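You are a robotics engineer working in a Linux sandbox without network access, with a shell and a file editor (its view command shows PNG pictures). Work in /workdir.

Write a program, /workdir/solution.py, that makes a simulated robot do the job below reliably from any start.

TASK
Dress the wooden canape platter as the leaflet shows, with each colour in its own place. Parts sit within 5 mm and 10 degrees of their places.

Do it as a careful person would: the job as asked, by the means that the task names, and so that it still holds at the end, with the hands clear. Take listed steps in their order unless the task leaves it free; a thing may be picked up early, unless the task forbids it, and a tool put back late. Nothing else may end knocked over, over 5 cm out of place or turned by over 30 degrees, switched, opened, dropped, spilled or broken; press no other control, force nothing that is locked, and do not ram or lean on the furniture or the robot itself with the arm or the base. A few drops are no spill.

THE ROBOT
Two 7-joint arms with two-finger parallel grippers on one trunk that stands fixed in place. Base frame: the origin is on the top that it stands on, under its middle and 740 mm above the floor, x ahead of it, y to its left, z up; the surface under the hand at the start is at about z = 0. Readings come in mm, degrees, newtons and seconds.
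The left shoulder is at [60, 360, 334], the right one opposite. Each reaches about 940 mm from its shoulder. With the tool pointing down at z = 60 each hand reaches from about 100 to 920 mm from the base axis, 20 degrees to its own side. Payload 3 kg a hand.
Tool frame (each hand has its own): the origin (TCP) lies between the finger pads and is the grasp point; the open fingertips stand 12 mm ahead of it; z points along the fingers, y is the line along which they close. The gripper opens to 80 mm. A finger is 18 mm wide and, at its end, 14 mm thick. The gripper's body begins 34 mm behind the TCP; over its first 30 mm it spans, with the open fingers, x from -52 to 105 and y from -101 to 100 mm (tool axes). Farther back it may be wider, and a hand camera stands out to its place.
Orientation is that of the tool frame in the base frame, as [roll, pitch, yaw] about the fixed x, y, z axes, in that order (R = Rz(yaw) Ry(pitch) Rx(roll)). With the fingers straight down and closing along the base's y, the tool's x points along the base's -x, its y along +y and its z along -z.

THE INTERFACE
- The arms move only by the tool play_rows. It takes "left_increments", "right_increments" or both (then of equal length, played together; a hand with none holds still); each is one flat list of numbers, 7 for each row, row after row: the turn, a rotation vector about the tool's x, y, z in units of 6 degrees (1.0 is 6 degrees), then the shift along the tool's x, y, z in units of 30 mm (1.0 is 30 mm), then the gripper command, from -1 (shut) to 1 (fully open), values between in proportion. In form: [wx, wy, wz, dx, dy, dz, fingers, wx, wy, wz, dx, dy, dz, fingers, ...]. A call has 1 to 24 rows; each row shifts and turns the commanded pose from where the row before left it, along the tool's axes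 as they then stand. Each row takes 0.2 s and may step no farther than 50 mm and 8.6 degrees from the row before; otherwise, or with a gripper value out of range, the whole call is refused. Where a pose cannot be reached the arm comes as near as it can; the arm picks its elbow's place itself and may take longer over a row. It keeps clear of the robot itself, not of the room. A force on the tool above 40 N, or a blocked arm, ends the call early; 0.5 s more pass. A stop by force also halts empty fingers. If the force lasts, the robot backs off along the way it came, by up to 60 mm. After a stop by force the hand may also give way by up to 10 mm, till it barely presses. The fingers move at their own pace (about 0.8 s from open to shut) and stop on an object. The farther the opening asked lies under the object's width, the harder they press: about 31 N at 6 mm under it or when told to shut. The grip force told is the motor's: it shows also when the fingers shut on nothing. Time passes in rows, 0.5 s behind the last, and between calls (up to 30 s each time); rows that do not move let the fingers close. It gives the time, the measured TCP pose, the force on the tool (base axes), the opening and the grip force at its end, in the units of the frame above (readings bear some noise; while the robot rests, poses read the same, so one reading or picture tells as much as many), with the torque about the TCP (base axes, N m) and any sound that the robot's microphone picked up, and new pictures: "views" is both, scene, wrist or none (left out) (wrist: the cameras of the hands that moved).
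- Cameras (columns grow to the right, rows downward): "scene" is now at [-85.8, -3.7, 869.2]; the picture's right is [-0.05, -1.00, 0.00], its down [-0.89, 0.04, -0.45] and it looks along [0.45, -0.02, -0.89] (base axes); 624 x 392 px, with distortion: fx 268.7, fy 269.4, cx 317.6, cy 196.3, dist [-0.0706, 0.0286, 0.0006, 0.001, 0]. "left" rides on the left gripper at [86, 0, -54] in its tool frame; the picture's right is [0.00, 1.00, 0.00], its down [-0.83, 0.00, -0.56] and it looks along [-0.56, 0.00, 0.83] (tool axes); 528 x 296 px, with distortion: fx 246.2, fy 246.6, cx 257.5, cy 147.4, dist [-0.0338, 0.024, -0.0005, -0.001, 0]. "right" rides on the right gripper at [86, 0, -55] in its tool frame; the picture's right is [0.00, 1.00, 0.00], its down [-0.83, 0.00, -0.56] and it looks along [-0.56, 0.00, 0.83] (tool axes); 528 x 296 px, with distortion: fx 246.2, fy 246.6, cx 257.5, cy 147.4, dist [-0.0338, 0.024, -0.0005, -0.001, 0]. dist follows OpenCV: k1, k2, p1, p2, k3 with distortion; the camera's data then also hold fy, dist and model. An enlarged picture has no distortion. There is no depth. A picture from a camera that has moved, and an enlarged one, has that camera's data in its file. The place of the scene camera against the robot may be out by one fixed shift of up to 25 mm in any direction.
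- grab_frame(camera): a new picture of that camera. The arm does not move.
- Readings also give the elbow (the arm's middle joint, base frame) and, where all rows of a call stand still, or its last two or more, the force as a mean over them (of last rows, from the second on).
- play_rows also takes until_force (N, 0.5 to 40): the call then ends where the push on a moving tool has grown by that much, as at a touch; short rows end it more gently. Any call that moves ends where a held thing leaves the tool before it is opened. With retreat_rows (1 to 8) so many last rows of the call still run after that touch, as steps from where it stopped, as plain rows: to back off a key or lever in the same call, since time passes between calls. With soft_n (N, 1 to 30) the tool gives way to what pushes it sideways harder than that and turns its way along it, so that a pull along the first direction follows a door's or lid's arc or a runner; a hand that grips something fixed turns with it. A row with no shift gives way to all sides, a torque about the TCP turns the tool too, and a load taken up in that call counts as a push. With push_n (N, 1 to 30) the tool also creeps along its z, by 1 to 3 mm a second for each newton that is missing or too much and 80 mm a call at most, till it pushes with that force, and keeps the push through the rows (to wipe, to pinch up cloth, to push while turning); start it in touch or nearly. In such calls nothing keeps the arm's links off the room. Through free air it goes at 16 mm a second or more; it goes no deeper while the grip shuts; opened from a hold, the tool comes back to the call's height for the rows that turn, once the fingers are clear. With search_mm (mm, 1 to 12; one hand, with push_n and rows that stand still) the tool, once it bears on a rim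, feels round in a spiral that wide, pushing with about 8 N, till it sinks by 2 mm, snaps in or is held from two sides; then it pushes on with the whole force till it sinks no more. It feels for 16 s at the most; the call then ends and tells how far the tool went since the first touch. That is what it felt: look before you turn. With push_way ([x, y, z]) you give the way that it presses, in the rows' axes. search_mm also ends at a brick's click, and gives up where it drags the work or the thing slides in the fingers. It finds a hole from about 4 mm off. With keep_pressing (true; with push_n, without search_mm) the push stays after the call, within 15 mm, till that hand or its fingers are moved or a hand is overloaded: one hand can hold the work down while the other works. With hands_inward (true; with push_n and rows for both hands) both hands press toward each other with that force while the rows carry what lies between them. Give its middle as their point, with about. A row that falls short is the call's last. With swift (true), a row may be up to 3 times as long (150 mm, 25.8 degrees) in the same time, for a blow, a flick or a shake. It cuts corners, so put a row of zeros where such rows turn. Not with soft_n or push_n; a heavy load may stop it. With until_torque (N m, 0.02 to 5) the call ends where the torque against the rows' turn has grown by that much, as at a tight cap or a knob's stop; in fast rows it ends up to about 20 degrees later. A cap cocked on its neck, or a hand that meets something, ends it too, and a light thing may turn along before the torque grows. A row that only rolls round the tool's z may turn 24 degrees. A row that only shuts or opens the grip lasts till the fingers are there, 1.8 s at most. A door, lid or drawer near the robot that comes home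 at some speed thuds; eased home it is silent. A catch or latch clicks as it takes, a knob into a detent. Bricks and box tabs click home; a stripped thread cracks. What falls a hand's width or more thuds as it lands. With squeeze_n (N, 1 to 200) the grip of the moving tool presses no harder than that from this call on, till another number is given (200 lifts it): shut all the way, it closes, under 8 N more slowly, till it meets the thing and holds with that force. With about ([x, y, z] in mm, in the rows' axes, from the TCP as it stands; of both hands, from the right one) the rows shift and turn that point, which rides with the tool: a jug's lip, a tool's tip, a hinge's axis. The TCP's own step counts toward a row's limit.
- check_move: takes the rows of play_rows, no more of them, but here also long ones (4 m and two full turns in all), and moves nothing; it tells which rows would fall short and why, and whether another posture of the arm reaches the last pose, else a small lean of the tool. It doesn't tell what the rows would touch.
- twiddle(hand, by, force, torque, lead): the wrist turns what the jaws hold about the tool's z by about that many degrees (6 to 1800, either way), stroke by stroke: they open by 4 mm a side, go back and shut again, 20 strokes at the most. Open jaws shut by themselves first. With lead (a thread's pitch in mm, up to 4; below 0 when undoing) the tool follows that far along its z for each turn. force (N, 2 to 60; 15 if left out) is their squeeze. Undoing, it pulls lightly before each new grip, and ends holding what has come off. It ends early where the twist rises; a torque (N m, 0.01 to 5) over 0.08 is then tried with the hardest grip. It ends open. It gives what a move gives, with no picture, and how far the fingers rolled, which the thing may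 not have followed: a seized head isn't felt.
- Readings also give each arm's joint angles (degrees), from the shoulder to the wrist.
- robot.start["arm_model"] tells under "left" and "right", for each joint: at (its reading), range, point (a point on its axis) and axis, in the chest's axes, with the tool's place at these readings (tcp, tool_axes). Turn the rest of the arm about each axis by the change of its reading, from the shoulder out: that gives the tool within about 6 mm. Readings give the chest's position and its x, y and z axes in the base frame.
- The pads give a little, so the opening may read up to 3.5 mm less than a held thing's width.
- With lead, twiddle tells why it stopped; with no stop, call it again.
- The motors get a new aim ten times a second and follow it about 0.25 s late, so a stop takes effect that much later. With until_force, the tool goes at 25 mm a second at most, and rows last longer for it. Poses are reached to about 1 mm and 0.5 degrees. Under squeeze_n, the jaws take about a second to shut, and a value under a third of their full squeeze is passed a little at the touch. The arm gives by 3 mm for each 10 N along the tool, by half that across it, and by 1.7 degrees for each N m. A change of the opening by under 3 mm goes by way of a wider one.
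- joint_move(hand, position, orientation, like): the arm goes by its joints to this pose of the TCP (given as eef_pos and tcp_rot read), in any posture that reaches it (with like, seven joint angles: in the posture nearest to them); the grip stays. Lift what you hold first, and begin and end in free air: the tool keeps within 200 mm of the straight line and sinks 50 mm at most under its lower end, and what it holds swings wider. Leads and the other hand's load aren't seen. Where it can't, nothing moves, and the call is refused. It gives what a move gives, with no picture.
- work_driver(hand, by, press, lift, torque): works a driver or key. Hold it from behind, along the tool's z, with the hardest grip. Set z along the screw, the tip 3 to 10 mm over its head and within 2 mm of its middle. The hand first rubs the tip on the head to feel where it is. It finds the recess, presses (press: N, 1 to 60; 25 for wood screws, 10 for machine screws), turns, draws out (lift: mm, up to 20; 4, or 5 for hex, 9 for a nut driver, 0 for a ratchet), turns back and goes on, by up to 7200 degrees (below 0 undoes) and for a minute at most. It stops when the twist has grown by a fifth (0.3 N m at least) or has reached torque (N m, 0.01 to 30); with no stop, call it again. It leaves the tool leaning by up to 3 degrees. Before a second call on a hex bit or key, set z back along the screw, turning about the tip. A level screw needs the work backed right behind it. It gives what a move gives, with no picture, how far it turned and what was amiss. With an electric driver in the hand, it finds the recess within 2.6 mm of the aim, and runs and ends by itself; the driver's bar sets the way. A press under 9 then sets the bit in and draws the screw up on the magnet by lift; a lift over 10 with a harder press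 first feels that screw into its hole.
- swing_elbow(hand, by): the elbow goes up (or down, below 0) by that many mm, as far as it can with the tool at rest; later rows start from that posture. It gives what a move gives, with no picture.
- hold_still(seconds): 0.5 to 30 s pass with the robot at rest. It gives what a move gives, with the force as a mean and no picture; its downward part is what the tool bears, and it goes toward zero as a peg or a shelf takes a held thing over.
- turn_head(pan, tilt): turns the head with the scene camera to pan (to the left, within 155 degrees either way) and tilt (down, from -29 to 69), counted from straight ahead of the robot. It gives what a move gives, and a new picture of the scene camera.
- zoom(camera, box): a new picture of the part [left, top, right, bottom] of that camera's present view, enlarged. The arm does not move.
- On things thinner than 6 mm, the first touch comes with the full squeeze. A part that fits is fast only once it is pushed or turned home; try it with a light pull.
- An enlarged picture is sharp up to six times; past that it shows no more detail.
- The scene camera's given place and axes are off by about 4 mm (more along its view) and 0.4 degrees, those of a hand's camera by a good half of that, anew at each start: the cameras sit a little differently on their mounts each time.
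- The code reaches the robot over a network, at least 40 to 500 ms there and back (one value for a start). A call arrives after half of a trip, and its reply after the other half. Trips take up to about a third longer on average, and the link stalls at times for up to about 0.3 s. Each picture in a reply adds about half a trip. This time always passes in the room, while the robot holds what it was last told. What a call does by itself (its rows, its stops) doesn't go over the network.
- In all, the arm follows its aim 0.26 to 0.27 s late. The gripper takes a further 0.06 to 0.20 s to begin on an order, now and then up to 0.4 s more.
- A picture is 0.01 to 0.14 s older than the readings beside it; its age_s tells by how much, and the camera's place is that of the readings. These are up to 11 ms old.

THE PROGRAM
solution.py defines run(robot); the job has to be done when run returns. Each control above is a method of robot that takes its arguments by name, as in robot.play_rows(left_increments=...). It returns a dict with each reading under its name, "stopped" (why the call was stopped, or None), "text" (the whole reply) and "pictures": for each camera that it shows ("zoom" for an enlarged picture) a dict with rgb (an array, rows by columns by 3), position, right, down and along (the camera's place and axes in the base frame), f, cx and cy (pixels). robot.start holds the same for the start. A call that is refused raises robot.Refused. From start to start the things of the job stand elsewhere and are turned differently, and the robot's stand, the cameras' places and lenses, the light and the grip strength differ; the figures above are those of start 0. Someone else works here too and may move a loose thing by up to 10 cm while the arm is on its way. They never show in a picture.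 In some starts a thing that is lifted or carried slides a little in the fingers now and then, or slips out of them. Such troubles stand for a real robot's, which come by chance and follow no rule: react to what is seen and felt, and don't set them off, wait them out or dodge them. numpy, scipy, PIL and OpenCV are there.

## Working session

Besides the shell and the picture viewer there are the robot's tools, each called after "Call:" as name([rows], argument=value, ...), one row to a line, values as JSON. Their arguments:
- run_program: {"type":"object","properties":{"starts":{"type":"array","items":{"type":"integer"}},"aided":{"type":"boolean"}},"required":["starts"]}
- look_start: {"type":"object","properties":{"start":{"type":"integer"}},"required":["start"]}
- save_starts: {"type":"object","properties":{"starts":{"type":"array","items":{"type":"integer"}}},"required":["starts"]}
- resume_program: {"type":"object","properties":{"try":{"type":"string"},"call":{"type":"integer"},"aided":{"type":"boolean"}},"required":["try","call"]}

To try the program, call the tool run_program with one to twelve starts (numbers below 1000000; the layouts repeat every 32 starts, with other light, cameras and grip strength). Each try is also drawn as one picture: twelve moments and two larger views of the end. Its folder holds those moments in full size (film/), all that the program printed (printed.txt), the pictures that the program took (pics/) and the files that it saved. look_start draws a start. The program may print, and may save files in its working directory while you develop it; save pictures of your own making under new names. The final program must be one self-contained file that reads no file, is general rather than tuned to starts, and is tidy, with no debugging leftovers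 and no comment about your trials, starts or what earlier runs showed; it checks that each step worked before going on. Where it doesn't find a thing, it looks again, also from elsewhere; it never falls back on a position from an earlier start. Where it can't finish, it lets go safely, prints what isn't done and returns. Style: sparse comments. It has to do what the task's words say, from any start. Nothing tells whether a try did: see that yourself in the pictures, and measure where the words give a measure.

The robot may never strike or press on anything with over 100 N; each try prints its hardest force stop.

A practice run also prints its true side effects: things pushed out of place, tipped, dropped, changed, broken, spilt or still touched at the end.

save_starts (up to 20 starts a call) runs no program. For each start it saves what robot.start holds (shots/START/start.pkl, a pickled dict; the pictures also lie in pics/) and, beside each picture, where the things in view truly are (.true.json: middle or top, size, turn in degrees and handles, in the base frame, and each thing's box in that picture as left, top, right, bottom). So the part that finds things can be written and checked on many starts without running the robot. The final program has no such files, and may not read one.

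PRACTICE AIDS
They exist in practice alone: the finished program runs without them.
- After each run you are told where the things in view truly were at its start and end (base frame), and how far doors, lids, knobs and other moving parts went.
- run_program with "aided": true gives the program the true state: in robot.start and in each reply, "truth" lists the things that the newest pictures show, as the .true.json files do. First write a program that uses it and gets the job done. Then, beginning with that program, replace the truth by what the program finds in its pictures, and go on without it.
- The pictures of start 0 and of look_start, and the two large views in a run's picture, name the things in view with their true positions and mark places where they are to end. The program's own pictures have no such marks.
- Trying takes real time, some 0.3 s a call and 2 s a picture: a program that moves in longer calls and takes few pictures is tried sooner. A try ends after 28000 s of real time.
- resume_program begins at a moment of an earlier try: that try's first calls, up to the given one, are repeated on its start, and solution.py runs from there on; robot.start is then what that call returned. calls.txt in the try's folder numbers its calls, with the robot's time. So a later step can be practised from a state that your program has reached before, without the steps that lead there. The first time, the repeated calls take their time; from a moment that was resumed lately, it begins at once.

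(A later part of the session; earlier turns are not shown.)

```bash
cd /workdir; cat build.sh; wc -l src/*.py; ls runs | tail -5
```

```text
#!/bin/sh
cd /workdir; if [ "$1" = dev ]; then cat src/[a-z]_*.py > solution.py; else cat src/[a-y]_*.py > solution.py; fi; python -m py_compile solution.py && wc -l solution.py
   68 src/a_head.py
  128 src/b_things.py
   92 src/c_arm.py
  171 src/d_view.py
  153 src/e_find.py
  126 src/f_parts.py
  148 src/g_world.py
  126 src/h_plan.py
  211 src/h_q_grasp.py
  134 src/i_hand.py
  115 src/j_job.py
  301 src/k_work.py
   76 src/z_dev.py
 1849 total
026_start119
026_start97
026_start98
026_start99
027_start106
```

```bash
cd /workdir; cat src/a_head.py src/b_things.py src/c_arm.py src/d_view.py
```

```text
"""Dress the canape platter as its leaflet shows. Units: mm, degrees, newtons; base frame."""
from contextlib import suppress
from copy import copy
from dataclasses import dataclass, field, replace

import cv2
import numpy as np
from scipy import ndimage
from scipy.sparse.csgraph import dijkstra
from scipy.spatial.transform import Rotation

UP = np.array([0.0, 0.0, 1.0])
DOWN = np.diag([-1.0, 1.0, -1.0])
FAR = 1e4


def turn(axis, degrees):
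    return Rotation.from_euler(axis, degrees, degrees=True).as_matrix()


def length(v):
    return np.sqrt((v * v).sum(-1))


def unit(v):
    return v / np.maximum(length(v), 1e-9)[..., None]


def heading(degrees):
    return np.array([np.cos(np.radians(degrees)), np.sin(np.radians(degrees)), 0.0])


def angle(a, b):
    return np.degrees(np.arccos(np.clip(a @ b, -1, 1)))


def swing(a, b):
    """The shortest turn that takes the direction a to b."""
    axis = np.cross(a, b if abs(a @ b) < 1 - 1e-10 else [0.6, 0.8, 0])
    return Rotation.from_rotvec(unit(axis) * angle(a, b), degrees=True).as_matrix()


def ring(count):
    angles = np.arange(count) * 2 * np.pi / count
    return np.stack([np.cos(angles), np.sin(angles), 0 * angles], 1)


def lattice(*axes):
    return np.stack(np.meshgrid(*axes, indexing="ij"), -1).reshape(-1, len(axes)).astype(float)


def balls(xs, ys, zs, radius):
    centres = lattice(xs, ys, zs)
    return np.c_[centres, np.full(len(centres), radius)]


def carried(points, p, R):
    """Where points of the tool lie at each of its poses."""
    return np.einsum("nij,kj->nki", R, points) + p[:, None]


def ramp(value, low, high):
    return np.clip((value - low) / (high - low), 0, 1)


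def outside(excess):
    """Signed distance to a box, from the excess over each of its pairs of faces."""
    return length(np.maximum(excess, 0)) + np.minimum(excess.max(-1), 0)


# ---------------------------------------------------------------- the things

SHAPE = {"tart": "tart", "beetroot": "cup", "cucumber": "cup", "mozzarella": "ball", "tomato": "ball",
         "salmon": "cone", "avocado": "cone"}

# Rows of (height, radius) from foot to top.
PROFILE = {
    "tart": np.array([(0, 19.1), (14.5, 24.6)]),
    "cup": np.array([(0, 14.4), (21, 14.4)]),
    "ball": np.array([(10.5 - 11.3 * np.cos(a), 11.3 * np.sin(a)) for a in np.linspace(0.42, 3.0, 8)]),
    "cone": np.array([(0, 2.6), (67, 15.6), (80, 12), (90, 1)]),
}

# The platter's own frame: x along it, y toward its ridge.
COLUMNS = (-108, -36, 36, 108)
RECESS, HOLE, DECK, RIDGE = -30, 44, 20, 48

# The leaflet's steps in their order: the row, the height of the parts' feet and of the rim
# that they sit in, and what goes in each column.
STEPS = [(RECESS, 15, 20, ("tart", "tart", "tart", "tart")),
         (RECESS, 19, 30, ("beetroot", "cucumber", "beetroot", "cucumber")),
         (RECESS, 36, 40, ("mozzarella", "tomato", "mozzarella", "tomato")),
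         (HOLE, 22, 49, ("salmon", "avocado", "avocado", "salmon"))]


def on_platter(platter, local):
    return np.asarray(local, float) @ turn("z", platter[2]).T + [platter[0], platter[1], 0]


@dataclass(eq=False)
class Part:
    kind: str
    foot: np.ndarray
    axis: np.ndarray = field(default_factory=UP.copy)
    hidden_under: float = -FAR
    score: float = 0.0
    seen_from: float = FAR

    @property
    def shape(self):
        return SHAPE[self.kind]

    @property
    def profile(self):
        return PROFILE[self.shape]

    @property
    def middle(self):
        return self.foot + self.axis * self.profile[-1, 0] / 2

    @property
    def width(self):
        return 2 * self.profile[:, 1].max()

    @property
    def lying(self):
        return self.axis[2] < 0.8

    @property
    def bottom(self):
        heights, radii = self.profile.T
        return (self.foot[2] + heights * self.axis[2] - radii * length(self.axis[:2])).min()

    def moved(self, R, shift):
        return Part(self.kind, R @ self.foot + shift, R @ self.axis)

    def reversed(self):
        return replace(self, foot=2 * self.middle - self.foot, axis=-self.axis)

    def distance(self, points):
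        heights, radii = self.profile.T
        along = (points - self.foot) @ self.axis
        across = length(points - self.foot - along[..., None] * self.axis)
        ends = np.maximum(heights[0] - along, along - heights[-1])
        return outside(np.stack([across - np.interp(along, heights, radii), ends], -1))

    def balls(self):
        """The part's bulk as rows of (x, y, z, radius)."""
        if self.shape == "tart":
            local = np.c_[17 * ring(8) + [0, 0, 8], np.full(8, 8)]
        elif self.shape == "cone":
            local = np.array([(0, 0, h, 2.6 + 0.19 * h) for h in (3, 11, 21, 34, 50, 70)])
        else:
            local = np.array([(0, 0, 11, self.width / 2)])
        return np.c_[local[:, :3] @ swing(UP, self.axis).T + self.foot, local[:, 3]]


@dataclass(eq=False)
class Slot:
    kind: str
    local: tuple
    rim: float
    filled: bool = False


class Block:
    """The space between pairs of faces; the columns of axes are their normals."""

    def __init__(self, low, high, origin=(0, 0, 0), axes=np.eye(3)):
        self.low, self.high, self.origin, self.axes = np.array(low), np.array(high), np.array(origin), axes

    def distance(self, points):
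        local = (points - self.origin) @ self.axes
        return outside(np.maximum(self.low - local, local - self.high))


class Column:
    def __init__(self, x, y, radius, top):
        self.at, self.radius, self.top = np.array([x, y]), radius, top

    def distance(self, points):
        return outside(np.stack([length(points[..., :2] - self.at) - self.radius, points[..., 2] - self.top], -1))


LEAFLET_HALF, LEAFLET_SLOPE = 211, np.array([np.sin(np.radians(25)), 0, np.cos(np.radians(25))])


def leaflet_block(leaflet):
    """A leaflet with its supports; leaflet is (x, y, yaw) of the middle of its foot."""
    faces = np.stack([np.cross([0, 1, 0], LEAFLET_SLOPE), [0, 1, 0], UP], 1)
    return Block([0, -LEAFLET_HALF, -FAR], [FAR, LEAFLET_HALF, 270], [*leaflet[:2], 0], turn("z", leaflet[2]) @ faces)


def platter_blocks(platter):
    place = [*platter[:2], 0], turn("z", platter[2])
    return [Block([-150, -70, -FAR], [150, 70, DECK], *place), Block([-140, 26, -FAR], [140, 62, RIDGE], *place)]

# ---------------------------------------------------------------- the arm's shape and reach

# The gripper without its fingers, as balls (x, y, z, radius) in the tool frame.
PALM = np.vstack([
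    balls([-10, 10], np.linspace(-91, 91, 13), [-45], 11),
    balls([0], np.linspace(-80, 80, 7), [-62, -95], 27),
    balls([-20, 20], [-40, 0, 40], [-60], 13),
    balls([-43], [-10, 10], [-53, -75], 11),
    balls([91], [-5, 5], [-58], 14), balls([83], [0], [-65], 17), balls([55], [0], [-78], 12),
    balls([0], [-75, 75], [-128], 27),
    balls([0], [0], [-130, -165], 46),
])


def fingers(opening):
    one = np.vstack([balls([-5.5, 0, 5.5], [3.5, 11], [8.5, 2, -4], 3.6),
                     balls([-5.5, 5.5], [16], [-13], 5), balls([-6, 6], [21.5], [-21, -29], 5.5),
                     balls([-6, 6], [12], [-29], 5.5)])
    one[:, 1] += opening / 2
    return np.vstack([one, one * [1, -1, 1, 1]])


class Arm:
    """Kinematics of one arm for many postures at once; joint angles in degrees."""

    def __init__(self, start, name):
        model, chest = start["arm_model"][name], np.array(start["chest position"])
        self.name, self.at = name, np.array(model["at"])
        self.low, self.high = np.array(model["range"]).T
        self.points, self.axes = np.array(model["point"]) + chest, unit(np.array(model["axis"]))
        self.tcp, self.tool = np.array(model["tcp"]) + chest, np.array(model["tool_axes"]).T
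        self.cross = np.array([np.cross(np.eye(3), a) for a in self.axes])
        shoulder, _, upper, elbow, wrist, _, flange = self.points
        a, self.side = self.axes, np.sign(shoulder[1])
        fore, plate = a[4] * np.sign((wrist - elbow) @ a[4]), -self.side * a[5]
        links = [(1, shoulder + s * a[1], 62) for s in (-68, 0, 68)]
        links += [(2, shoulder + s * (upper - shoulder), 64) for s in (0.3, 0.55, 0.8)]
        links += [(3, elbow + s * a[3], 60) for s in (-55, 0, 55)]
        links += [(4, wrist - s * fore, 60) for s in (350, 300, 240, 180)]
        links += [(4, wrist - s * fore + t * plate, 50) for s, t in ((120, 65), (60, 80), (0, 80))]
        links += [(5, wrist, 56), (5, flange - 100 * self.tool[:, 2], 50), (5, flange - 145 * self.tool[:, 2], 48)]
        self.link = np.array([k for k, _, _ in links])
        self.centres = np.array([c for _, c, _ in links])
        self.radii = np.array([r for _, _, r in links], float)

    def chain(self, q):
        """Rotation and shift of every link, from where it lay at the model's reading."""
        angle = np.radians(np.atleast_2d(q) - self.at)[:, :, None, None]
        own = np.eye(3) + np.sin(angle) * self.cross + (1 - np.cos(angle)) * (self.cross @ self.cross)
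        R, t = np.empty_like(own), np.empty(own.shape[:3])
        last_R, last_t = np.eye(3), np.zeros(3)
        for k, point in enumerate(self.points):
            R[:, k] = last_R @ own[:, k]
            t[:, k] = last_t + last_R @ point - R[:, k] @ point
            last_R, last_t = R[:, k], t[:, k]
        return R, t

    def pose(self, q):
        R, t = self.chain(q)
        return R[:, 6] @ self.tcp + t[:, 6], R[:, 6] @ self.tool

    def body(self, q):
        R, t = self.chain(q)
        return np.einsum("nkij,kj->nki", R[:, self.link], self.centres) + t[:, self.link]

    def own_room(self, body, hand, radii):
        """How far the hand's balls and the wrist stay from the links above them."""
        def gap(centres, sizes, count):
            apart = length(centres[:, :, None] - body[:, None, :count]) - sizes[:, None] - self.radii[:count]
            return apart.min((1, 2))
        return np.minimum(gap(hand, radii, 13), gap(body[:, 13:], self.radii[13:], 6))

    def solve(self, p, R, q, rounds=30, ease=0.0):
        """Postures near q for the tool poses (p, R), and which of them reach theirs."""
        q = np.array(q, float)
        for i in range(rounds + 1):
            links, shifts = self.chain(q)
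            tcp = links[:, 6] @ self.tcp + shifts[:, 6]
            miss = Rotation.from_matrix(R @ (links[:, 6] @ self.tool).transpose(0, 2, 1)).as_rotvec()
            error = np.c_[(p - tcp) / 300, miss]
            if i == rounds:
                return q, np.abs(error).max(1) < 0.003
            axes = np.einsum("nkij,kj->nki", links, self.axes)
            points = np.einsum("nkij,kj->nki", links, self.points) + shifts
            J = np.concatenate([np.cross(axes, tcp[:, None] - points) / 300, axes], 2).transpose(0, 2, 1)
            push = np.exp((self.low - q) / 15) - np.exp((q - self.high) / 15)
            push = push * (ease if i < rounds - 5 else 0.0)
            wanted = (error - np.einsum("nij,nj->ni", J, push))[:, :, None]
            step = push + np.einsum("nij,ni->nj", J, np.linalg.solve(J @ J.transpose(0, 2, 1) + 1e-3 * np.eye(6), wanted)[:, :, 0])
            step *= np.minimum(1, 0.5 / np.maximum(np.abs(step).max(1, keepdims=True), 1e-9))
            q = np.clip(q + np.degrees(step), self.low, self.high)


# ---------------------------------------------------------------- pictures

def tints(rgb):
    """Red less green, green less blue, and brightness; shade changes the first two little."""
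    r, g, b = np.moveaxis(rgb.astype(np.float32), -1, 0)
    return np.stack([r - g, g - b, (r + g + b) / 3], -1)


def table_tint(rgb, guess=None):
    """The table's colour in this picture: the commonest one near the guess."""
    colours = cv2.blur(tints(rgb), (3, 3))[::2, ::2].reshape(-1, 3)
    a, b, light = colours.T
    if guess is None:
        usable = (light > 65) & (light < 190)
        guess = np.median(colours[usable & (a > 5) & (b > 0.8 * a) & (a + b > np.percentile((a + b)[usable], 55))], 0)
    for radius in (14, 12, 10):
        near = (light > 55) & (light < 190) & (np.hypot(a - guess[0], b - guess[1]) < radius)
        if near.mean() > 0.03:
            guess = np.median(colours[near], 0)
    return guess


# Colours as they differ from the table's: hue, its tolerance, and the least and greatest strength.
COLOUR = {"tart": (60, 28, 16, FAR), "avocado": (124, 16, 28, FAR), "cucumber": (160, 22, 20, FAR),
          "salmon": (-4, 17, 27, 66), "tomato": (-10, 16, 62, FAR), "beetroot": (-56, 34, 38, FAR),
          "mozzarella": (218, 24, 10, 28), "table": (0, FAR, 0, 10)}


def likeness(kind, colour):
    """How well each colour fits a kind of thing, from 0 to 1."""
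    hue, tolerance, least, most = COLOUR[kind]
    a, b, light = np.moveaxis(colour, -1, 0)
    strength, off = np.hypot(a, b), np.abs((np.degrees(np.arctan2(b, a)) - hue + 180) % 360 - 180)
    like = ramp(off, tolerance + 4, tolerance - 4) * ramp(strength, 1.12 * most, 0.88 * most)
    like *= ramp(strength, 0.8 * least - 1, 1.2 * least)
    return like * ramp(light, 35, 55) if kind in ("table", "mozzarella", "salmon") else like


def read(image, pixels):
    """Values between pixel centres; zero outside the picture."""
    flat = pixels.reshape(-1, 2).astype(np.float32)
    rows = np.resize(flat, (len(flat) // 1024 + 1, 1024, 2))
    values = cv2.remap(image, rows, None, cv2.INTER_LINEAR).reshape(-1, *image.shape[2:])
    return values[:len(flat)].reshape(pixels.shape[:-1] + image.shape[2:])


class View:
    """A hand camera's picture. tool and mount are (position, axes): of the tool, and of the camera on it."""

    def __init__(self, picture, tool, opening, mount, tint):
        self.focal = np.array([picture["f"], picture.get("fy", picture["f"])])
        self.middle = np.array([picture["cx"], picture["cy"]])
        self.lens = picture.get("dist", np.zeros(5))
        self.tool, self.opening = tool, opening
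        self.position, self.axes = tool[0] + tool[1] @ mount[0], tool[1] @ mount[1]
        self.tint = table_tint(picture["rgb"], tint)
        self.raw = cv2.GaussianBlur(tints(picture["rgb"]), (0, 0), 0.6)
        self.colour, light = self.raw.copy(), self.raw[..., 2:]
        self.colour[..., :2] -= self.tint[:2] * (1 - np.exp(-light / 25))
        self.colour[..., :2] *= 120 / (np.minimum(light, 110) + 30)
        self.open = np.ones(self.colour.shape[:2], np.float32)
        for finger in np.split(fingers(opening), 2):
            pad = finger[:, 2] > -6
            for piece in (finger[pad], finger[~pad | (np.abs(finger[:, 1]) > opening / 2 + 8)]):
                self.hide(np.c_[piece[:, :3] @ tool[1].T + tool[0], piece[:, 3]])
        self.unmasked = self.open.copy()

    def project(self, points):
        local = (points - self.position) @ self.axes
        depth = np.maximum(local[..., 2], 1e-3)
        x, y = np.clip(local[..., 0] / depth, -20, 20), np.clip(local[..., 1] / depth, -20, 20)
        k1, k2, p1, p2, k3 = self.lens
        r = np.minimum(x * x + y * y, 1.7)
        grow = 1 + r * (k1 + r * (k2 + r * k3))
        bent = [x * grow + 2 * p1 * x * y + p2 * (r + 2 * x * x), y * grow + p1 * (r + 2 * y * y) + 2 * p2 * x * y]
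        return np.stack(bent, -1) * self.focal + self.middle

    def hide(self, solid):
        """Mark what lies behind the hull of these balls as out of sight."""
        solid = solid[(solid[:, :3] - self.position) @ self.axes[:, 2] > 1.2 * solid[:, 3] + 20]
        if len(solid):
            ray = unit(solid[:, :3] - self.position)
            across = unit(np.cross(ray, self.axes[:, 0]))
            rims = ring(10)[:, :2] @ np.stack([across, np.cross(ray, across)], 1) * (solid[:, 3, None, None] + 1.5)
            pixels = self.project(solid[:, None, :3] + rims).reshape(-1, 2)
            cv2.fillConvexPoly(self.open, cv2.convexHull(pixels.round().astype(np.int32)), 0)

    def without(self, parts):
        view = copy(self)
        view.open = self.open.copy()
        for part in parts:
            view.hide(part.balls() + [0, 0, 0, 1])
        return view

    def at(self, image, points):
        return read(image, self.project(points))

    def sees(self, points):
        return self.at(self.open, points) > 0.99

    def like(self, kind):
        light = self.colour[..., 2] / np.float32(self.tint[2])
        if kind == "dark":
            return ramp(light, 0.72, 0.55) * (1 - 0.5 * self.like("table"))
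        if kind == "paper":
            return ramp(light, 0.9, 1.1) * (1 - self.like("table"))
        return likeness(kind, self.colour)


def find_edges(view, points, tangents, inward, span, kind):
    """Search across a model's outline for the picture's edge: its pixel, normal and strength.

    inward holds points on the side of the edge that has the colour of kind, or is the darker one.
    """
    pixels = view.project(points)
    normals = unit(view.project(points + 0.5 * tangents) - pixels)[:, ::-1] * [1, -1]
    normals *= np.sign(((pixels - view.project(inward)) * normals).sum(1))[:, None]
    steps = np.arange(-span - 3, span + 3.01, 0.5)
    lines = pixels[:, None] + steps[:, None] * normals[:, None]
    colour = read(view.colour, lines)
    slope = ndimage.gaussian_filter1d(read(view.raw, lines), 1.2, axis=1, order=1) * 2
    if kind == "dark":
        strength = 60 * slope[..., 2] / (colour[..., 2] + 20)
    else:
        like, pale = likeness(kind, colour), kind == "mozzarella"
        if SHAPE[kind] == "cone":
            like = np.maximum(like, likeness("tart", colour))
        inner, outer = np.maximum(np.roll(like, 3, 1), np.roll(like, 5, 1)), np.roll(like, -4, 1)
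        if kind == "tart":  # the glare of a tray fades pastry to the table's colour
            wood = likeness("table", colour)
            inner = np.maximum(inner, 0.6 * np.roll(wood, 4, 1) * (1 - np.roll(wood, -4, 1)))
        strength = length(slope * [1, 1, 1 if pale else 0.2]) * inner * (1 - (0.3 if pale else 0.9) * outer)
    strength *= read(view.open, lines) > 0.99
    peak = (strength * (1 - 0.4 * (steps / (span + 2)) ** 2))[:, 6:-6].argmax(1) + 6
    before, best, after = (strength[np.arange(len(peak)), peak + k] for k in (-1, 0, 1))
    shift = np.clip(0.5 * (before - after) / np.minimum(before + after - 2 * best, -1e-6), -1, 1)
    return pixels + (steps[peak] + 0.5 * shift)[:, None] * normals, normals, best


def fit_outline(views, outline, start, slack, spans):
    """Fit a model to edges. Gives its numbers and, for each view, the share of its outline that was met.

    outline(numbers, view) lists pieces (points, tangents, inward points, kind), with zero tangents
    where the outline is not to be seen. slack is how far each number is expected to stray from start;
    spans are the widths of the search, in pixels.
    """
    start, slack = np.array(start, float), np.array(slack, float)
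    x, each = np.zeros(len(start)), np.eye(len(start))

    def pieces(x):
        return [(k, *piece) for k, view in enumerate(views) for piece in outline(start + x * slack, view)]

    def misses(model):
        return ((np.concatenate([views[k].project(points) for k, points, *_ in model]) - pixels) * normals).sum(1)

    for span in spans:
        model = pieces(x)
        found = [(*find_edges(views[k], points, tangents, inward, span, kind), tangents.any(1),
                  views[k].sees(points), np.full(len(points), k)) for k, points, tangents, inward, kind in model]
        pixels, normals, strength, facing, seen, owner = (np.concatenate(column) for column in zip(*found))
        good = facing & seen & (strength > 2.5)
        miss = misses(model)
        slopes = np.stack([misses(pieces(x + 0.01 * way)) - miss for way in each], 1) / 0.01
        for soft in np.geomspace(span, 0.3 + 0.12 * span, 6):
            weighted = slopes.T * good / (1 + (miss / soft) ** 2)
            step = -np.linalg.solve(weighted @ slopes + each, weighted @ miss + x)
            x, miss = x + step, miss + slopes @ step
    met, in_sight, whole = (np.bincount(owner, mask) for mask in (good & (np.abs(miss) < 0.65 * span), facing & seen, facing))
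    return start + x * slack, met / np.maximum(in_sight, 0.3 * whole + 1)
```

```bash
cd /workdir; cat src/e_find.py src/f_parts.py src/g_world.py
```

```text
# ---------------------------------------------------------------- finding the room and the platter

def pad_outline(shift, view):
    """The seams between the black pads and the white fingers, as seen by a camera that is out by shift."""
    seams = [np.linspace((8.75, s * (view.opening / 2 + 9.4), -3.5), (8.75, s * (view.opening / 2 + 9.4), 7.5), 10)
             for s in (-1, 1)]
    seams += [np.linspace((-6, s * (view.opening / 2 + 7.7), -6), (6, s * (view.opening / 2 + 7.7), -6), 10)
              for s in (-1, 1)]
    points, tangents = np.vstack(seams), np.repeat([(0, 0, 1), (1, 0, 0)], 20, 0)
    p, R = view.tool
    return [((points - shift) @ R.T + p, tangents @ R.T, (points * [1, 0.98, 1] - shift) @ R.T + p, "dark")]


def camera_axes(picture):
    return np.stack([picture[k] for k in ("right", "down", "along")], 1)


def camera_mount(picture, tool, opening):
    """The camera's place on the tool: as stated, then corrected by where it sees the fingers."""
    position, axes = (picture["position"] - tool[0]) @ tool[1], tool[1].T @ camera_axes(picture)
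    view = View(picture, tool, opening, (position, axes), None)
    view.open[:] = 1
    fits = [fit_outline([view], pad_outline, guess, [5, 5, 5], [10, 6, 3, 2]) for guess in lattice(*[[-5, 0, 5]] * 3)]
    shift, (share,) = max(fits, key=lambda fit: fit[1][0] - length(fit[0]) / 150)
    return position + shift * (share > 0.7), axes


class Grid:
    """Cells of the table top."""

    def __init__(self, low, high, step):
        self.low, self.step = np.array(low[:2], float), step
        xs, ys = (np.arange(low[k], high[k], step) for k in (0, 1))
        self.points = lattice(xs, ys, [0]).reshape(len(xs), len(ys), 3)

    def look_up(self, values, points):
        return read(values, ((points[..., :2] - self.low) / self.step)[..., ::-1])

    def distance(self, mask):
        """For each cell, its signed distance from the marked ones."""
        cells = ndimage.distance_transform_edt(~mask) - ndimage.distance_transform_edt(mask) + mask - 0.5
        return (cells * self.step).astype(np.float32)

    def mean(self, values, offsets):
        """For each cell, the mean of the values at these offsets from it."""
        cells = (offsets[:, :2] / self.step).round().astype(int)
        reach = np.abs(cells).max()
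        kernel = np.zeros((2 * reach + 1,) * 2, np.float32)
        np.add.at(kernel, tuple(cells.T + reach), 1 / len(cells))
        return cv2.filter2D(values.astype(np.float32), -1, kernel, borderType=cv2.BORDER_CONSTANT)


def find_walls(views):
    """x of the wall behind the table and y of the wall to its right."""
    grid = Grid((100, -1500), (1100, 1000), 4)
    wood = np.max([v.at(v.like("table") * v.open, grid.points) for v in views], 0) > 0.5
    labels = ndimage.label(ndimage.binary_opening(wood, iterations=2))[0]
    wood = (np.bincount(labels.ravel())[labels] > 1500) & (labels > 0)
    return grid.points[wood.sum(1) > 20][-1, 0, 0], grid.points[:, wood.sum(0) > 30][0, 0, 1]


def leaflet_outline(leaflet, view):
    across = np.linspace(-195, 195, 16)[:, None] * [0, 1, 0]
    rising = np.linspace(10, 130, 8)[:, None] * LEAFLET_SLOPE
    points = np.vstack([across, rising + [0, LEAFLET_HALF, 0], rising - [0, LEAFLET_HALF, 0]])
    outward = np.repeat([(-1, 0, 0), (0, 1, 0), (0, -1, 0)], [16, 8, 8], 0)
    tangents = np.repeat([(0, 1, 0), LEAFLET_SLOPE], 16, 0)
    R, origin = turn("z", leaflet[2]), [leaflet[0], leaflet[1], 0]
    points, outward = points @ R.T + origin, outward @ R.T
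    faces_away = ((view.position - points) * outward).sum(1) < 0
    faces_away[:16] = True
    return [(points, tangents @ R.T * faces_away[:, None], points + outward, "dark")]


def find_leaflets(views, back, right):
    """The two leaflets that stand before the back wall, from right to left."""
    places = lattice(back - np.arange(160, 270, 6), right + np.arange(300, 1700, 6), [0])
    layers = [(v, v.like("table") * v.open, v.like("paper") * v.open) for v in views]
    yaws, scores = np.arange(-9, 10, 3), []
    for yaw in yaws:
        (points, _, out, _), = leaflet_outline((0, 0, yaw), views[0])
        inner, outer = (places[:, None] + points + k * (out - points) for k in (-5, 7))
        scores.append(np.max([v.at(paper, inner) * v.at(wood, outer) for v, wood, paper in layers], 0).mean(1))
    scores, leaflets = np.array(scores), []
    for _ in range(2):
        j, k = np.unravel_index(scores.argmax(), scores.shape)
        leaflets.append(fit_outline(views, leaflet_outline, [*places[k, :2], yaws[j]], [10, 10, 3], [4, 2, 2])[0])
        scores[:, np.abs(places[:, 1] - places[k, 1]) < 2.2 * LEAFLET_HALF] = 0
    return sorted(leaflets, key=lambda leaflet: leaflet[1])


def platter_outline(platter, view, holes=COLUMNS):
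    """The ridge's holes and those upper edges that stand out against the table."""
    R = turn("z", platter[2])
    eye = (view.position - [platter[0], platter[1], 0]) @ R
    points = [[x, HOLE, RIDGE] + 8.3 * ring(10) for x in holes]
    outward, shown = [ring(10)] * len(holes), [np.ones(10)] * len(holes)
    ridge_hides_back = (eye[1] - 62) * (RIDGE - DECK) < -8 * (eye[2] - RIDGE)
    edges = [((-135, -70, DECK), (135, -70, DECK), 16, (0, -1, 0), True),
             ((-135, 70, DECK), (135, 70, DECK), 12, (0, 1, 0), not ridge_hides_back),
             ((-125, 62, RIDGE), (125, 62, RIDGE), 12, (0, 1, 0), ridge_hides_back)]
    edges += [((150 * s, -55, DECK), (150 * s, 10, DECK), 8, (s, 0, 0), True) for s in (-1, 1)]
    for first, last, count, normal, free in edges:
        points.append(np.linspace(first, last, count))
        outward.append(np.tile(normal, (count, 1)))
        shown.append(np.full(count, free and (eye - first) @ normal < 10))
    points, outward = on_platter(platter, np.vstack(points)), np.vstack(outward) @ R.T
    return [(points, np.cross(UP, outward) * np.concatenate(shown)[:, None], points - outward, "dark")]


def contrast(views, outline, yaw, places):
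    """For each place, how well an outline that is dark inside shows there."""
    total = 0
    for view in views:
        (points, tangents, inward, _), = outline((*places.mean(0)[:2], yaw), view)
        points, inward = points[tangents.any(1)] - places.mean(0), (inward - points)[tangents.any(1)]
        light = np.where(view.open > 0, view.colour[..., 2] + 10, np.float32(-FAR))
        inner, outer = (view.at(light, places[:, None] + points + k * inward) for k in (5, -5))
        total = total + (ramp(outer / np.maximum(inner, 1), 1.05, 1.5) * (inner > 5)).sum(1)
    return total


def platter_shows(view, platter):
    """Whether the picture has the platter's edges where they are expected."""
    (points, tangents, inward, _), = platter_outline(platter, view)
    inner, outer = (points + k * (inward - points) for k in (4, -4))
    seen = tangents.any(1) & view.sees(inner) & view.sees(outer)
    light = view.raw[..., 2] + 10
    return seen.sum() > 5 and ramp(view.at(light, outer[seen]) / view.at(light, inner[seen]), 1.05, 1.35).mean() > 0.55


def find_platter(views, low, high):
    """The platter's (x, y, yaw) within these bounds, and how well it fits."""
    grid = Grid(np.subtract(low, 180), np.add(high, 180), 4)
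    dark, seen = np.sum([[v.at(layer, grid.points + 25 * UP) for layer in (v.like("dark") * v.open, v.open)] for v in views], 0)
    cells = lattice(np.arange(-168, 169, 4), np.arange(-88, 89, 4), [0])
    depth = Block([-150, -70, -FAR], [150, 70, FAR]).distance(cells)
    allowed = ((grid.points[..., :2] >= low) & (grid.points[..., :2] <= high)).all(-1)
    blobs = []
    for yaw in range(0, 180, 4):
        inside, around = (grid.mean(dark / np.maximum(seen, 1), cells[mask] @ turn("z", yaw).T)
                          for mask in (depth < -2, depth > 6))
        score = (inside - 0.5 * around) * allowed
        blobs.append((score.max(), *grid.points.reshape(-1, 3)[score.argmax(), :2], yaw))
    _, x, y, rough = max(blobs)
    places = lattice(np.arange(-60, 61, 4), np.arange(-28, 29, 4), [0]) @ turn("z", rough).T + [x, y, 0]
    yaws = rough + lattice([-180, 0], np.arange(-10, 11, 2)).sum(1)
    scores = np.array([contrast(views, platter_outline, yaw, places) for yaw in yaws])
    j, k = np.unravel_index(scores.argmax(), scores.shape)
    platter, shares = fit_outline(views, platter_outline, [*places[k, :2], yaws[j]], [10, 10, 3], [5, 3, 2])
    return platter, shares.max()


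# ---------------------------------------------------------------- finding the parts

SHARP = 620  # parts are told apart up to this far from a camera


def part_outline(part, view):
    heights, radii = part.profile.T
    frame = swing(UP, part.axis)
    eye = (view.position - part.foot) @ frame
    slopes = np.diff(radii) / np.diff(heights)
    # A face shows where the cosine of its bearing from the eye exceeds its limit; first and last are the ends.
    limits = np.r_[FAR * np.sign(eye[2] - heights[0]),
                   (radii[:-1] + slopes * (eye[2] - heights[:-1])) / max(length(eye[:2]), 1e-3),
                   FAR * np.sign(heights[-1] - eye[2])]
    toward, points, tangents = unit(eye * [1, 1, 0]), [], []
    for j, (height, radius) in enumerate(part.profile):
        out = ring(int(6 + radius))
        points.append(out * radius + height * UP)
        tangents.append(np.cross(UP, out) * ((out @ toward > limits[j]) != (out @ toward > limits[j + 1]))[:, None])
    for j, (slope, limit) in enumerate(zip(slopes, limits[1:])):
        count = int(1 + (heights[j + 1] - heights[j]) / 5)
        rise = (heights[j + 1] - heights[j]) * (np.arange(count)[:, None] + 0.5) / count
        cosine = np.clip(limit, -1, 1)
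        for side in (-1, 1):
            out = toward * cosine + side * np.sqrt(1 - cosine ** 2) * np.cross(UP, toward)
            points.append(out * (radii[j] + slope * rise) + (heights[j] + rise) * UP)
            tangents.append(np.tile((UP + slope * out) * (abs(limit) < 1), (count, 1)))
    points = np.vstack(points) @ frame.T + part.foot
    return [(points, np.vstack(tangents) @ frame.T * (points[:, 2:] > part.hidden_under), part.middle, part.kind)]


def fit_part(views, guess, slack, spans, axes=None):
    """The part's place from its outline; slack is for shifts along the axes and swings about their y and across it."""
    if axes is None:
        axes = turn("z", np.degrees(np.arctan2(guess.axis[1], guess.axis[0])))
    side = unit(axes[:, 1] - (axes[:, 1] @ guess.axis) * guess.axis)
    swings = np.stack([np.cross(guess.axis, side), side])

    def part(x):
        axis = unit(guess.axis + np.radians(x[3:]) @ swings)
        return replace(guess, foot=guess.middle + axes @ x[:3] - axis * guess.profile[-1, 0] / 2, axis=axis)

    x, shares = fit_outline(views, lambda x, view: part_outline(part(x), view), np.zeros(5), slack, spans)
    score = shares.min() ** (3 if guess.shape == "ball" else 1)
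    return replace(part(x), score=score, seen_from=length(views[-1].position - guess.middle))


def fit_resting(view, guess):
    span = max(3.0, 1500 / length(guess.middle - view.position))
    return fit_part([view], guess, [8, 8, 2] + ([4, 8] if guess.lying else [0.5, 0.5]), [span, 2, 2])


def roughness(view):
    """A function that tells, for points over the table, how much of an edge the picture has there."""
    edges = np.hypot(*np.gradient(cv2.GaussianBlur(np.log(view.raw[..., 2] + 20), (0, 0), 1)))
    rough = 6 * ramp(cv2.dilate(edges, np.ones((3, 3))), 0.02, 0.1) * view.open
    return lambda points: view.at(rough, points * [1, 1, 0] + 8 * UP)


def disc(inner, outer):
    cells = lattice(np.arange(-outer, outer + 1), np.arange(-outer, outer + 1), [0])
    return cells[(length(cells) >= inner) & (length(cells) <= outer)]


def peaks(grid, score, least, apart):
    top = (score > least) & (score == ndimage.maximum_filter(score, int(2 * apart / grid.step) + 1))
    return grid.points[top][np.argsort(-score[top])][:6]


def cone_guesses(view, kind, filling):
    """Cones, lying or standing, that could have their filling on the ray through this point."""
    def on_ray(z):
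        return filling + (view.position - filling) * (z - filling[2]) / (view.position[2] - filling[2])

    wafer, axes = view.like("tart"), np.cos(np.radians(10)) * ring(72) + np.sin(np.radians(10)) * UP
    stem = on_ray(18) - axes[:, None] * np.arange(18, 70, 4)[:, None]
    cover = view.at(cv2.blur(wafer, (3, 3)), stem).mean(1)
    best = ndimage.gaussian_filter1d(cover, 1.5, mode="wrap").argmax()
    lying = [Part(kind, on_ray(18) - 80 * axes[best], axes[best])] if cover[best] > 0.4 else []
    return lying + [Part(kind, on_ray(top - 10) - 80 * UP) for top in (94, 112)]


def lying_guesses(cup):
    """How a cup may lie on its side where it seems to stand."""
    centre = cup.foot + cup.width / 2 * UP
    return [Part(cup.kind, centre - axis * cup.profile[-1, 0] / 2, axis) for axis in ring(12)[:6]]


def open_above(view, cup):
    """Whether an enlarged picture of a standing cup shows the inner edge of its rim."""
    top = fit_part([view], cup, [3, 3, 0.3, 0.1, 0.1], [20, 8, 5]).middle + cup.profile[-1, 0] / 2 * UP
    light = view.at(np.log(view.raw[..., 2] + 10), top + np.arange(10.5, 13.1, 0.25)[:, None, None] * ring(48))
    return np.median(np.abs(light[2:] - light[:-2]).max(0)) > 0.045


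def find_parts(view, grid, floor, tumbled, kinds=SHAPE):
    """The parts that a picture shows on the grid.

    floor tells the height of what they stand on; cups of the kinds in tumbled may lie on their side.
    """
    found, pixels = [], view.project(grid.points + 14 * UP)
    unknown = 1 - read(view.open, pixels)
    for kind in kinds:
        shape = SHAPE[kind]
        radius = {"tart": 24, "cup": 14, "ball": 11, "cone": 11}[shape]
        like = read(view.like(kind) * view.open, pixels)
        blob = grid.mean(like, disc(0, int(0.85 * radius)))
        around = grid.mean(like + (kind == "mozzarella") * unknown, disc(radius + 5, radius + 11))
        for point in peaks(grid, blob - around, 0.55 if kind == "mozzarella" else 0.25, radius):
            point = point + 14 * UP
            if shape == "cone":
                guesses = cone_guesses(view, kind, point)
            else:
                ground = floor(point)
                point = point + (view.position - point) * (ground - 2) / (view.position[2] - 14)
                guesses = [Part(kind, np.r_[point[:2], ground])]
            others = lying_guesses(guesses[0]) if shape == "cup" and kind in tumbled else []
            fits = [fit_resting(view, guess) for guess in guesses + others]
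            found.append(max(fits, key=lambda part: part.score - 0.1 * (part.lying and shape != "cone")))
    kept = []
    for part in sorted(found, key=lambda part: -part.score):
        if part.score > 0.45 and all(other.distance(part.middle) > 5 for other in kept):
            kept.append(part)
    return kept


# ---------------------------------------------------------------- what stands in the way

TRAY_FLOOR, TRAY, CLUTTER = 4, 12, 42  # the heights of a tray's floor and rim, and of whatever else stands about
STAND = [Block([-105, y - 105, -FAR], [45, y + 105, 140]) for y in (-360, 360)]
STAND += [Column(60, y, radius, top) for y in (-360, 360) for radius, top in ((99, 150), (75, 334))]
STAND += [Column(-25, 0, 78, 40), Block([-95, -32, -FAR], [62, 32, 120]), Block([-120, -45, -FAR], [0, 45, FAR])]
STAND_HULLS = [balls([-100, 60], [y - 95, y + 95], [0, 60], 0) for y in (-360, 360)]
STAND_HULLS += [np.r_[balls([60], [y], [0], 76), balls([60], [y], [160, 260, 334], 66)] for y in (-360, 360)]
STAND_HULLS += [balls([-60], [0], np.arange(0, 900, 60), 36), balls([-60, 35], [0], [100], 30)]


class World:
    def __init__(self, back, right, leaflets, platter):
        self.back, self.right, self.leaflets, self.platter = back, right, leaflets, platter
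        self.loose, self.blocked, self.tumbled = [], [], set()
        self.steps = [[Slot(kind, (x, y, z), rim) for x, kind in zip(COLUMNS, kinds)] for y, z, rim, kinds in STEPS]
        self.slots = sum(self.steps, [])
        self.grid = Grid((back - 900, right), (back, right + 1300), 4)
        self.wood = self.from_tray = self.from_clutter = np.zeros(self.grid.points.shape[:2], np.float32)
        self.doubt = np.full(self.wood.shape, FAR)

    def place(self, slot):
        return Part(slot.kind, on_platter(self.platter, slot.local), hidden_under=slot.rim)

    def stacks(self):
        """For each place on the platter, its uppermost filled slot and the slot that comes next; None where there is none."""
        for place in dict.fromkeys(slot.local[:2] for slot in self.slots):
            stack = [None] + [slot for slot in self.slots if slot.local[:2] == place] + [None]
            count = sum(slot.filled for slot in stack[1:-1])
            yield stack[count], stack[count + 1]

    @property
    def placed(self):
        return [self.place(slot) for slot in self.slots if slot.filled]

    def lacking(self):
        """The kinds of which fewer parts are known than are still needed."""
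        needed = [slot.kind for slot in self.slots if not slot.filled]
        return {kind for kind in needed if needed.count(kind) > sum(part.kind == kind for part in self.loose)}

    def screens(self):
        return STAND + [leaflet_block(leaflet) for leaflet in self.leaflets]

    def hulls(self):
        """The tall things that block the view, each as a few balls."""
        corners = [np.array([0, side * LEAFLET_HALF, 0]) + edge * step for side in (-1, 1)
                   for edge in (296 * LEAFLET_SLOPE, np.array([193, 0, 0])) for step in np.linspace(0, 1, 5)]
        return STAND_HULLS + [np.c_[on_platter(leaflet, corners), np.zeros(len(corners))] for leaflet in self.leaflets]

    def ground(self, point):
        """The height of the platter, tray or table at a point."""
        if platter_blocks(self.platter)[0].distance(point * [1, 1, 0]) < -5:
            return DECK
        return TRAY_FLOOR if self.grid.look_up(self.from_tray, point) < 0 else 0

    def floor(self, point):
        """The height at which a part's foot would stand there."""
        for top, upcoming in self.stacks():
            if top and upcoming and length((self.place(top).foot - point)[:2]) < 18:
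                return upcoming.local[2]
        return min(self.ground(point) + 0.5, DECK - 2)

    def fit_platter(self, views):
        """The platter's place near the one last known, and how well it fits; a cone stands in for the hole that it fills."""
        cones = [slot for slot in self.steps[-1] if slot.filled]
        holes = [slot.local[0] for slot in self.steps[-1] if not slot.filled]

        def outline(platter, view):
            parts = [replace(self.place(slot), foot=on_platter(platter, slot.local)) for slot in cones]
            return platter_outline(platter, view, holes) + [part_outline(part, view)[0] for part in parts]

        views = [view.without(self.loose + [part for part in self.placed if part.shape != "cone"]) for view in views]
        platter, shares = fit_outline(views, outline, self.platter, [5, 5, 2], [6, 3, 2])
        return platter, shares.min()

    def take_stock(self, view):
        """Bring the loose parts up to date with what this picture shows."""
        grid = Grid(np.maximum(view.position[:2] - 520, self.grid.low),
                    np.minimum(view.position[:2] + 520, self.grid.points[-1, -1, :2]), 2.5)
        whole, view = view, view.without(self.placed)
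        found = [part for part in find_parts(view, grid, self.floor, self.tumbled)
                 if part.seen_from < SHARP and all(screen.distance(part.middle) > 0 for screen in self.screens())]
        for old in [part for part in self.loose if part.shape == "cup" and part.lying]:  # its outline hides which end is open
            found = [new.reversed() if new.kind == old.kind and new.lying and new.axis @ old.axis < 0 else new for new in found]
        for old in list(self.loose):
            near = length(old.middle - view.position) < max(1.2 * old.seen_from, 380)
            twins = [new for new in found if new.kind == old.kind and old.distance(new.middle) < 10]
            in_sight = view.sees(old.balls()[:, None, :3] + (6 if twins else 20) * ring(6)).all()
            if near and (in_sight or any(new.score > 0.7 for new in twins)):
                self.loose.remove(old)
            else:
                found = [new for new in found if new not in twins]
        self.loose += found
        if self.placed and (lost := self.lacking() - {"tart"}):
            for part in find_parts(whole, grid, self.floor, self.tumbled, lost):
                known = [other for other in self.loose + self.placed if other.kind == part.kind]
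                if part.score > 0.6 and part.seen_from < 400 and all(other.distance(part.middle) > 12 for other in known):
                    self.loose.append(part)
        self.note_table(view)

    def note_table(self, view):
        """Map the bare table; each cell keeps what the steepest and nearest recent picture showed."""
        view, cells = view.without(self.loose + self.placed), self.grid.points
        doubt = 0.02 * length(cells - view.position) + 30 * length((cells - view.position)[..., :2]) / view.position[2]
        better = view.sees(cells) & (doubt < self.doubt)
        self.wood = np.where(better, view.at(view.like("table"), cells), self.wood)
        under = np.zeros_like(better)
        for part in self.loose:
            near = length(cells - part.middle) < 90
            under[near] |= part.distance(cells[near] + part.middle[2] * UP) < 6
        self.doubt = np.where(under, FAR, np.where(better, doubt, self.doubt + 0.3))
        covered = (self.wood < 0.5) & ~under & (platter_blocks(self.platter)[0].distance(cells) > 8)
        known, trays = self.doubt < FAR, np.zeros_like(covered)
        for yaw in range(0, 90, 5):
            square = lattice(*[np.arange(-64, 65, 2)] * 2, [0]) @ turn("z", yaw)
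            bare, taken = (self.grid.mean(known & mask, square) for mask in (~covered, covered))
            trays |= self.grid.mean((bare < 0.012) & (taken > 0.35) & (self.grid.mean(known | under, square) > 0.7), square) > 1e-4
        trays &= covered | under | ~known
        clutter = ndimage.binary_opening(covered & ~trays, np.ones((3, 3)))
        self.from_tray, self.from_clutter = self.grid.distance(trays), self.grid.distance(clutter)

    def from_low(self, points, plan, height):
        return outside(np.stack([self.grid.look_up(plan, points), points[..., 2] - height], -1))

    def room(self, centres, radii, among=None, floor=True):
        """How far each ball is from the nearest thing; those marked among may go down into trays and clutter."""
        x, y, z = np.moveaxis(centres, -1, 0)
        nearest = np.minimum(np.minimum(z if floor else FAR, self.back - x), y - self.right)
        other_job = Block([self.back - 600, self.leaflets[1][1] - 140, -FAR], [FAR, FAR, 150])
        for thing in self.screens() + [other_job]:
            nearest = np.minimum(nearest, thing.distance(centres))
        down = z - radii < 150
        if down.any():
            points = centres[down]
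            gaps = np.minimum(self.from_low(points, self.from_tray, TRAY), self.from_low(points, self.from_clutter, CLUTTER))
            if among is not None:
                gaps[np.broadcast_to(among, down.shape)[down]] = FAR
            for thing in platter_blocks(self.platter):
                gaps = np.minimum(gaps, thing.distance(points))
            sizes = np.broadcast_to(radii, down.shape)[down]
            for part in self.loose + self.placed:
                near = length(points - part.middle) - sizes < 80
                if near.any():
                    gaps[near] = np.minimum(gaps[near], part.distance(points[near]))
            nearest[down] = np.minimum(nearest[down], gaps)
        return nearest - radii
```

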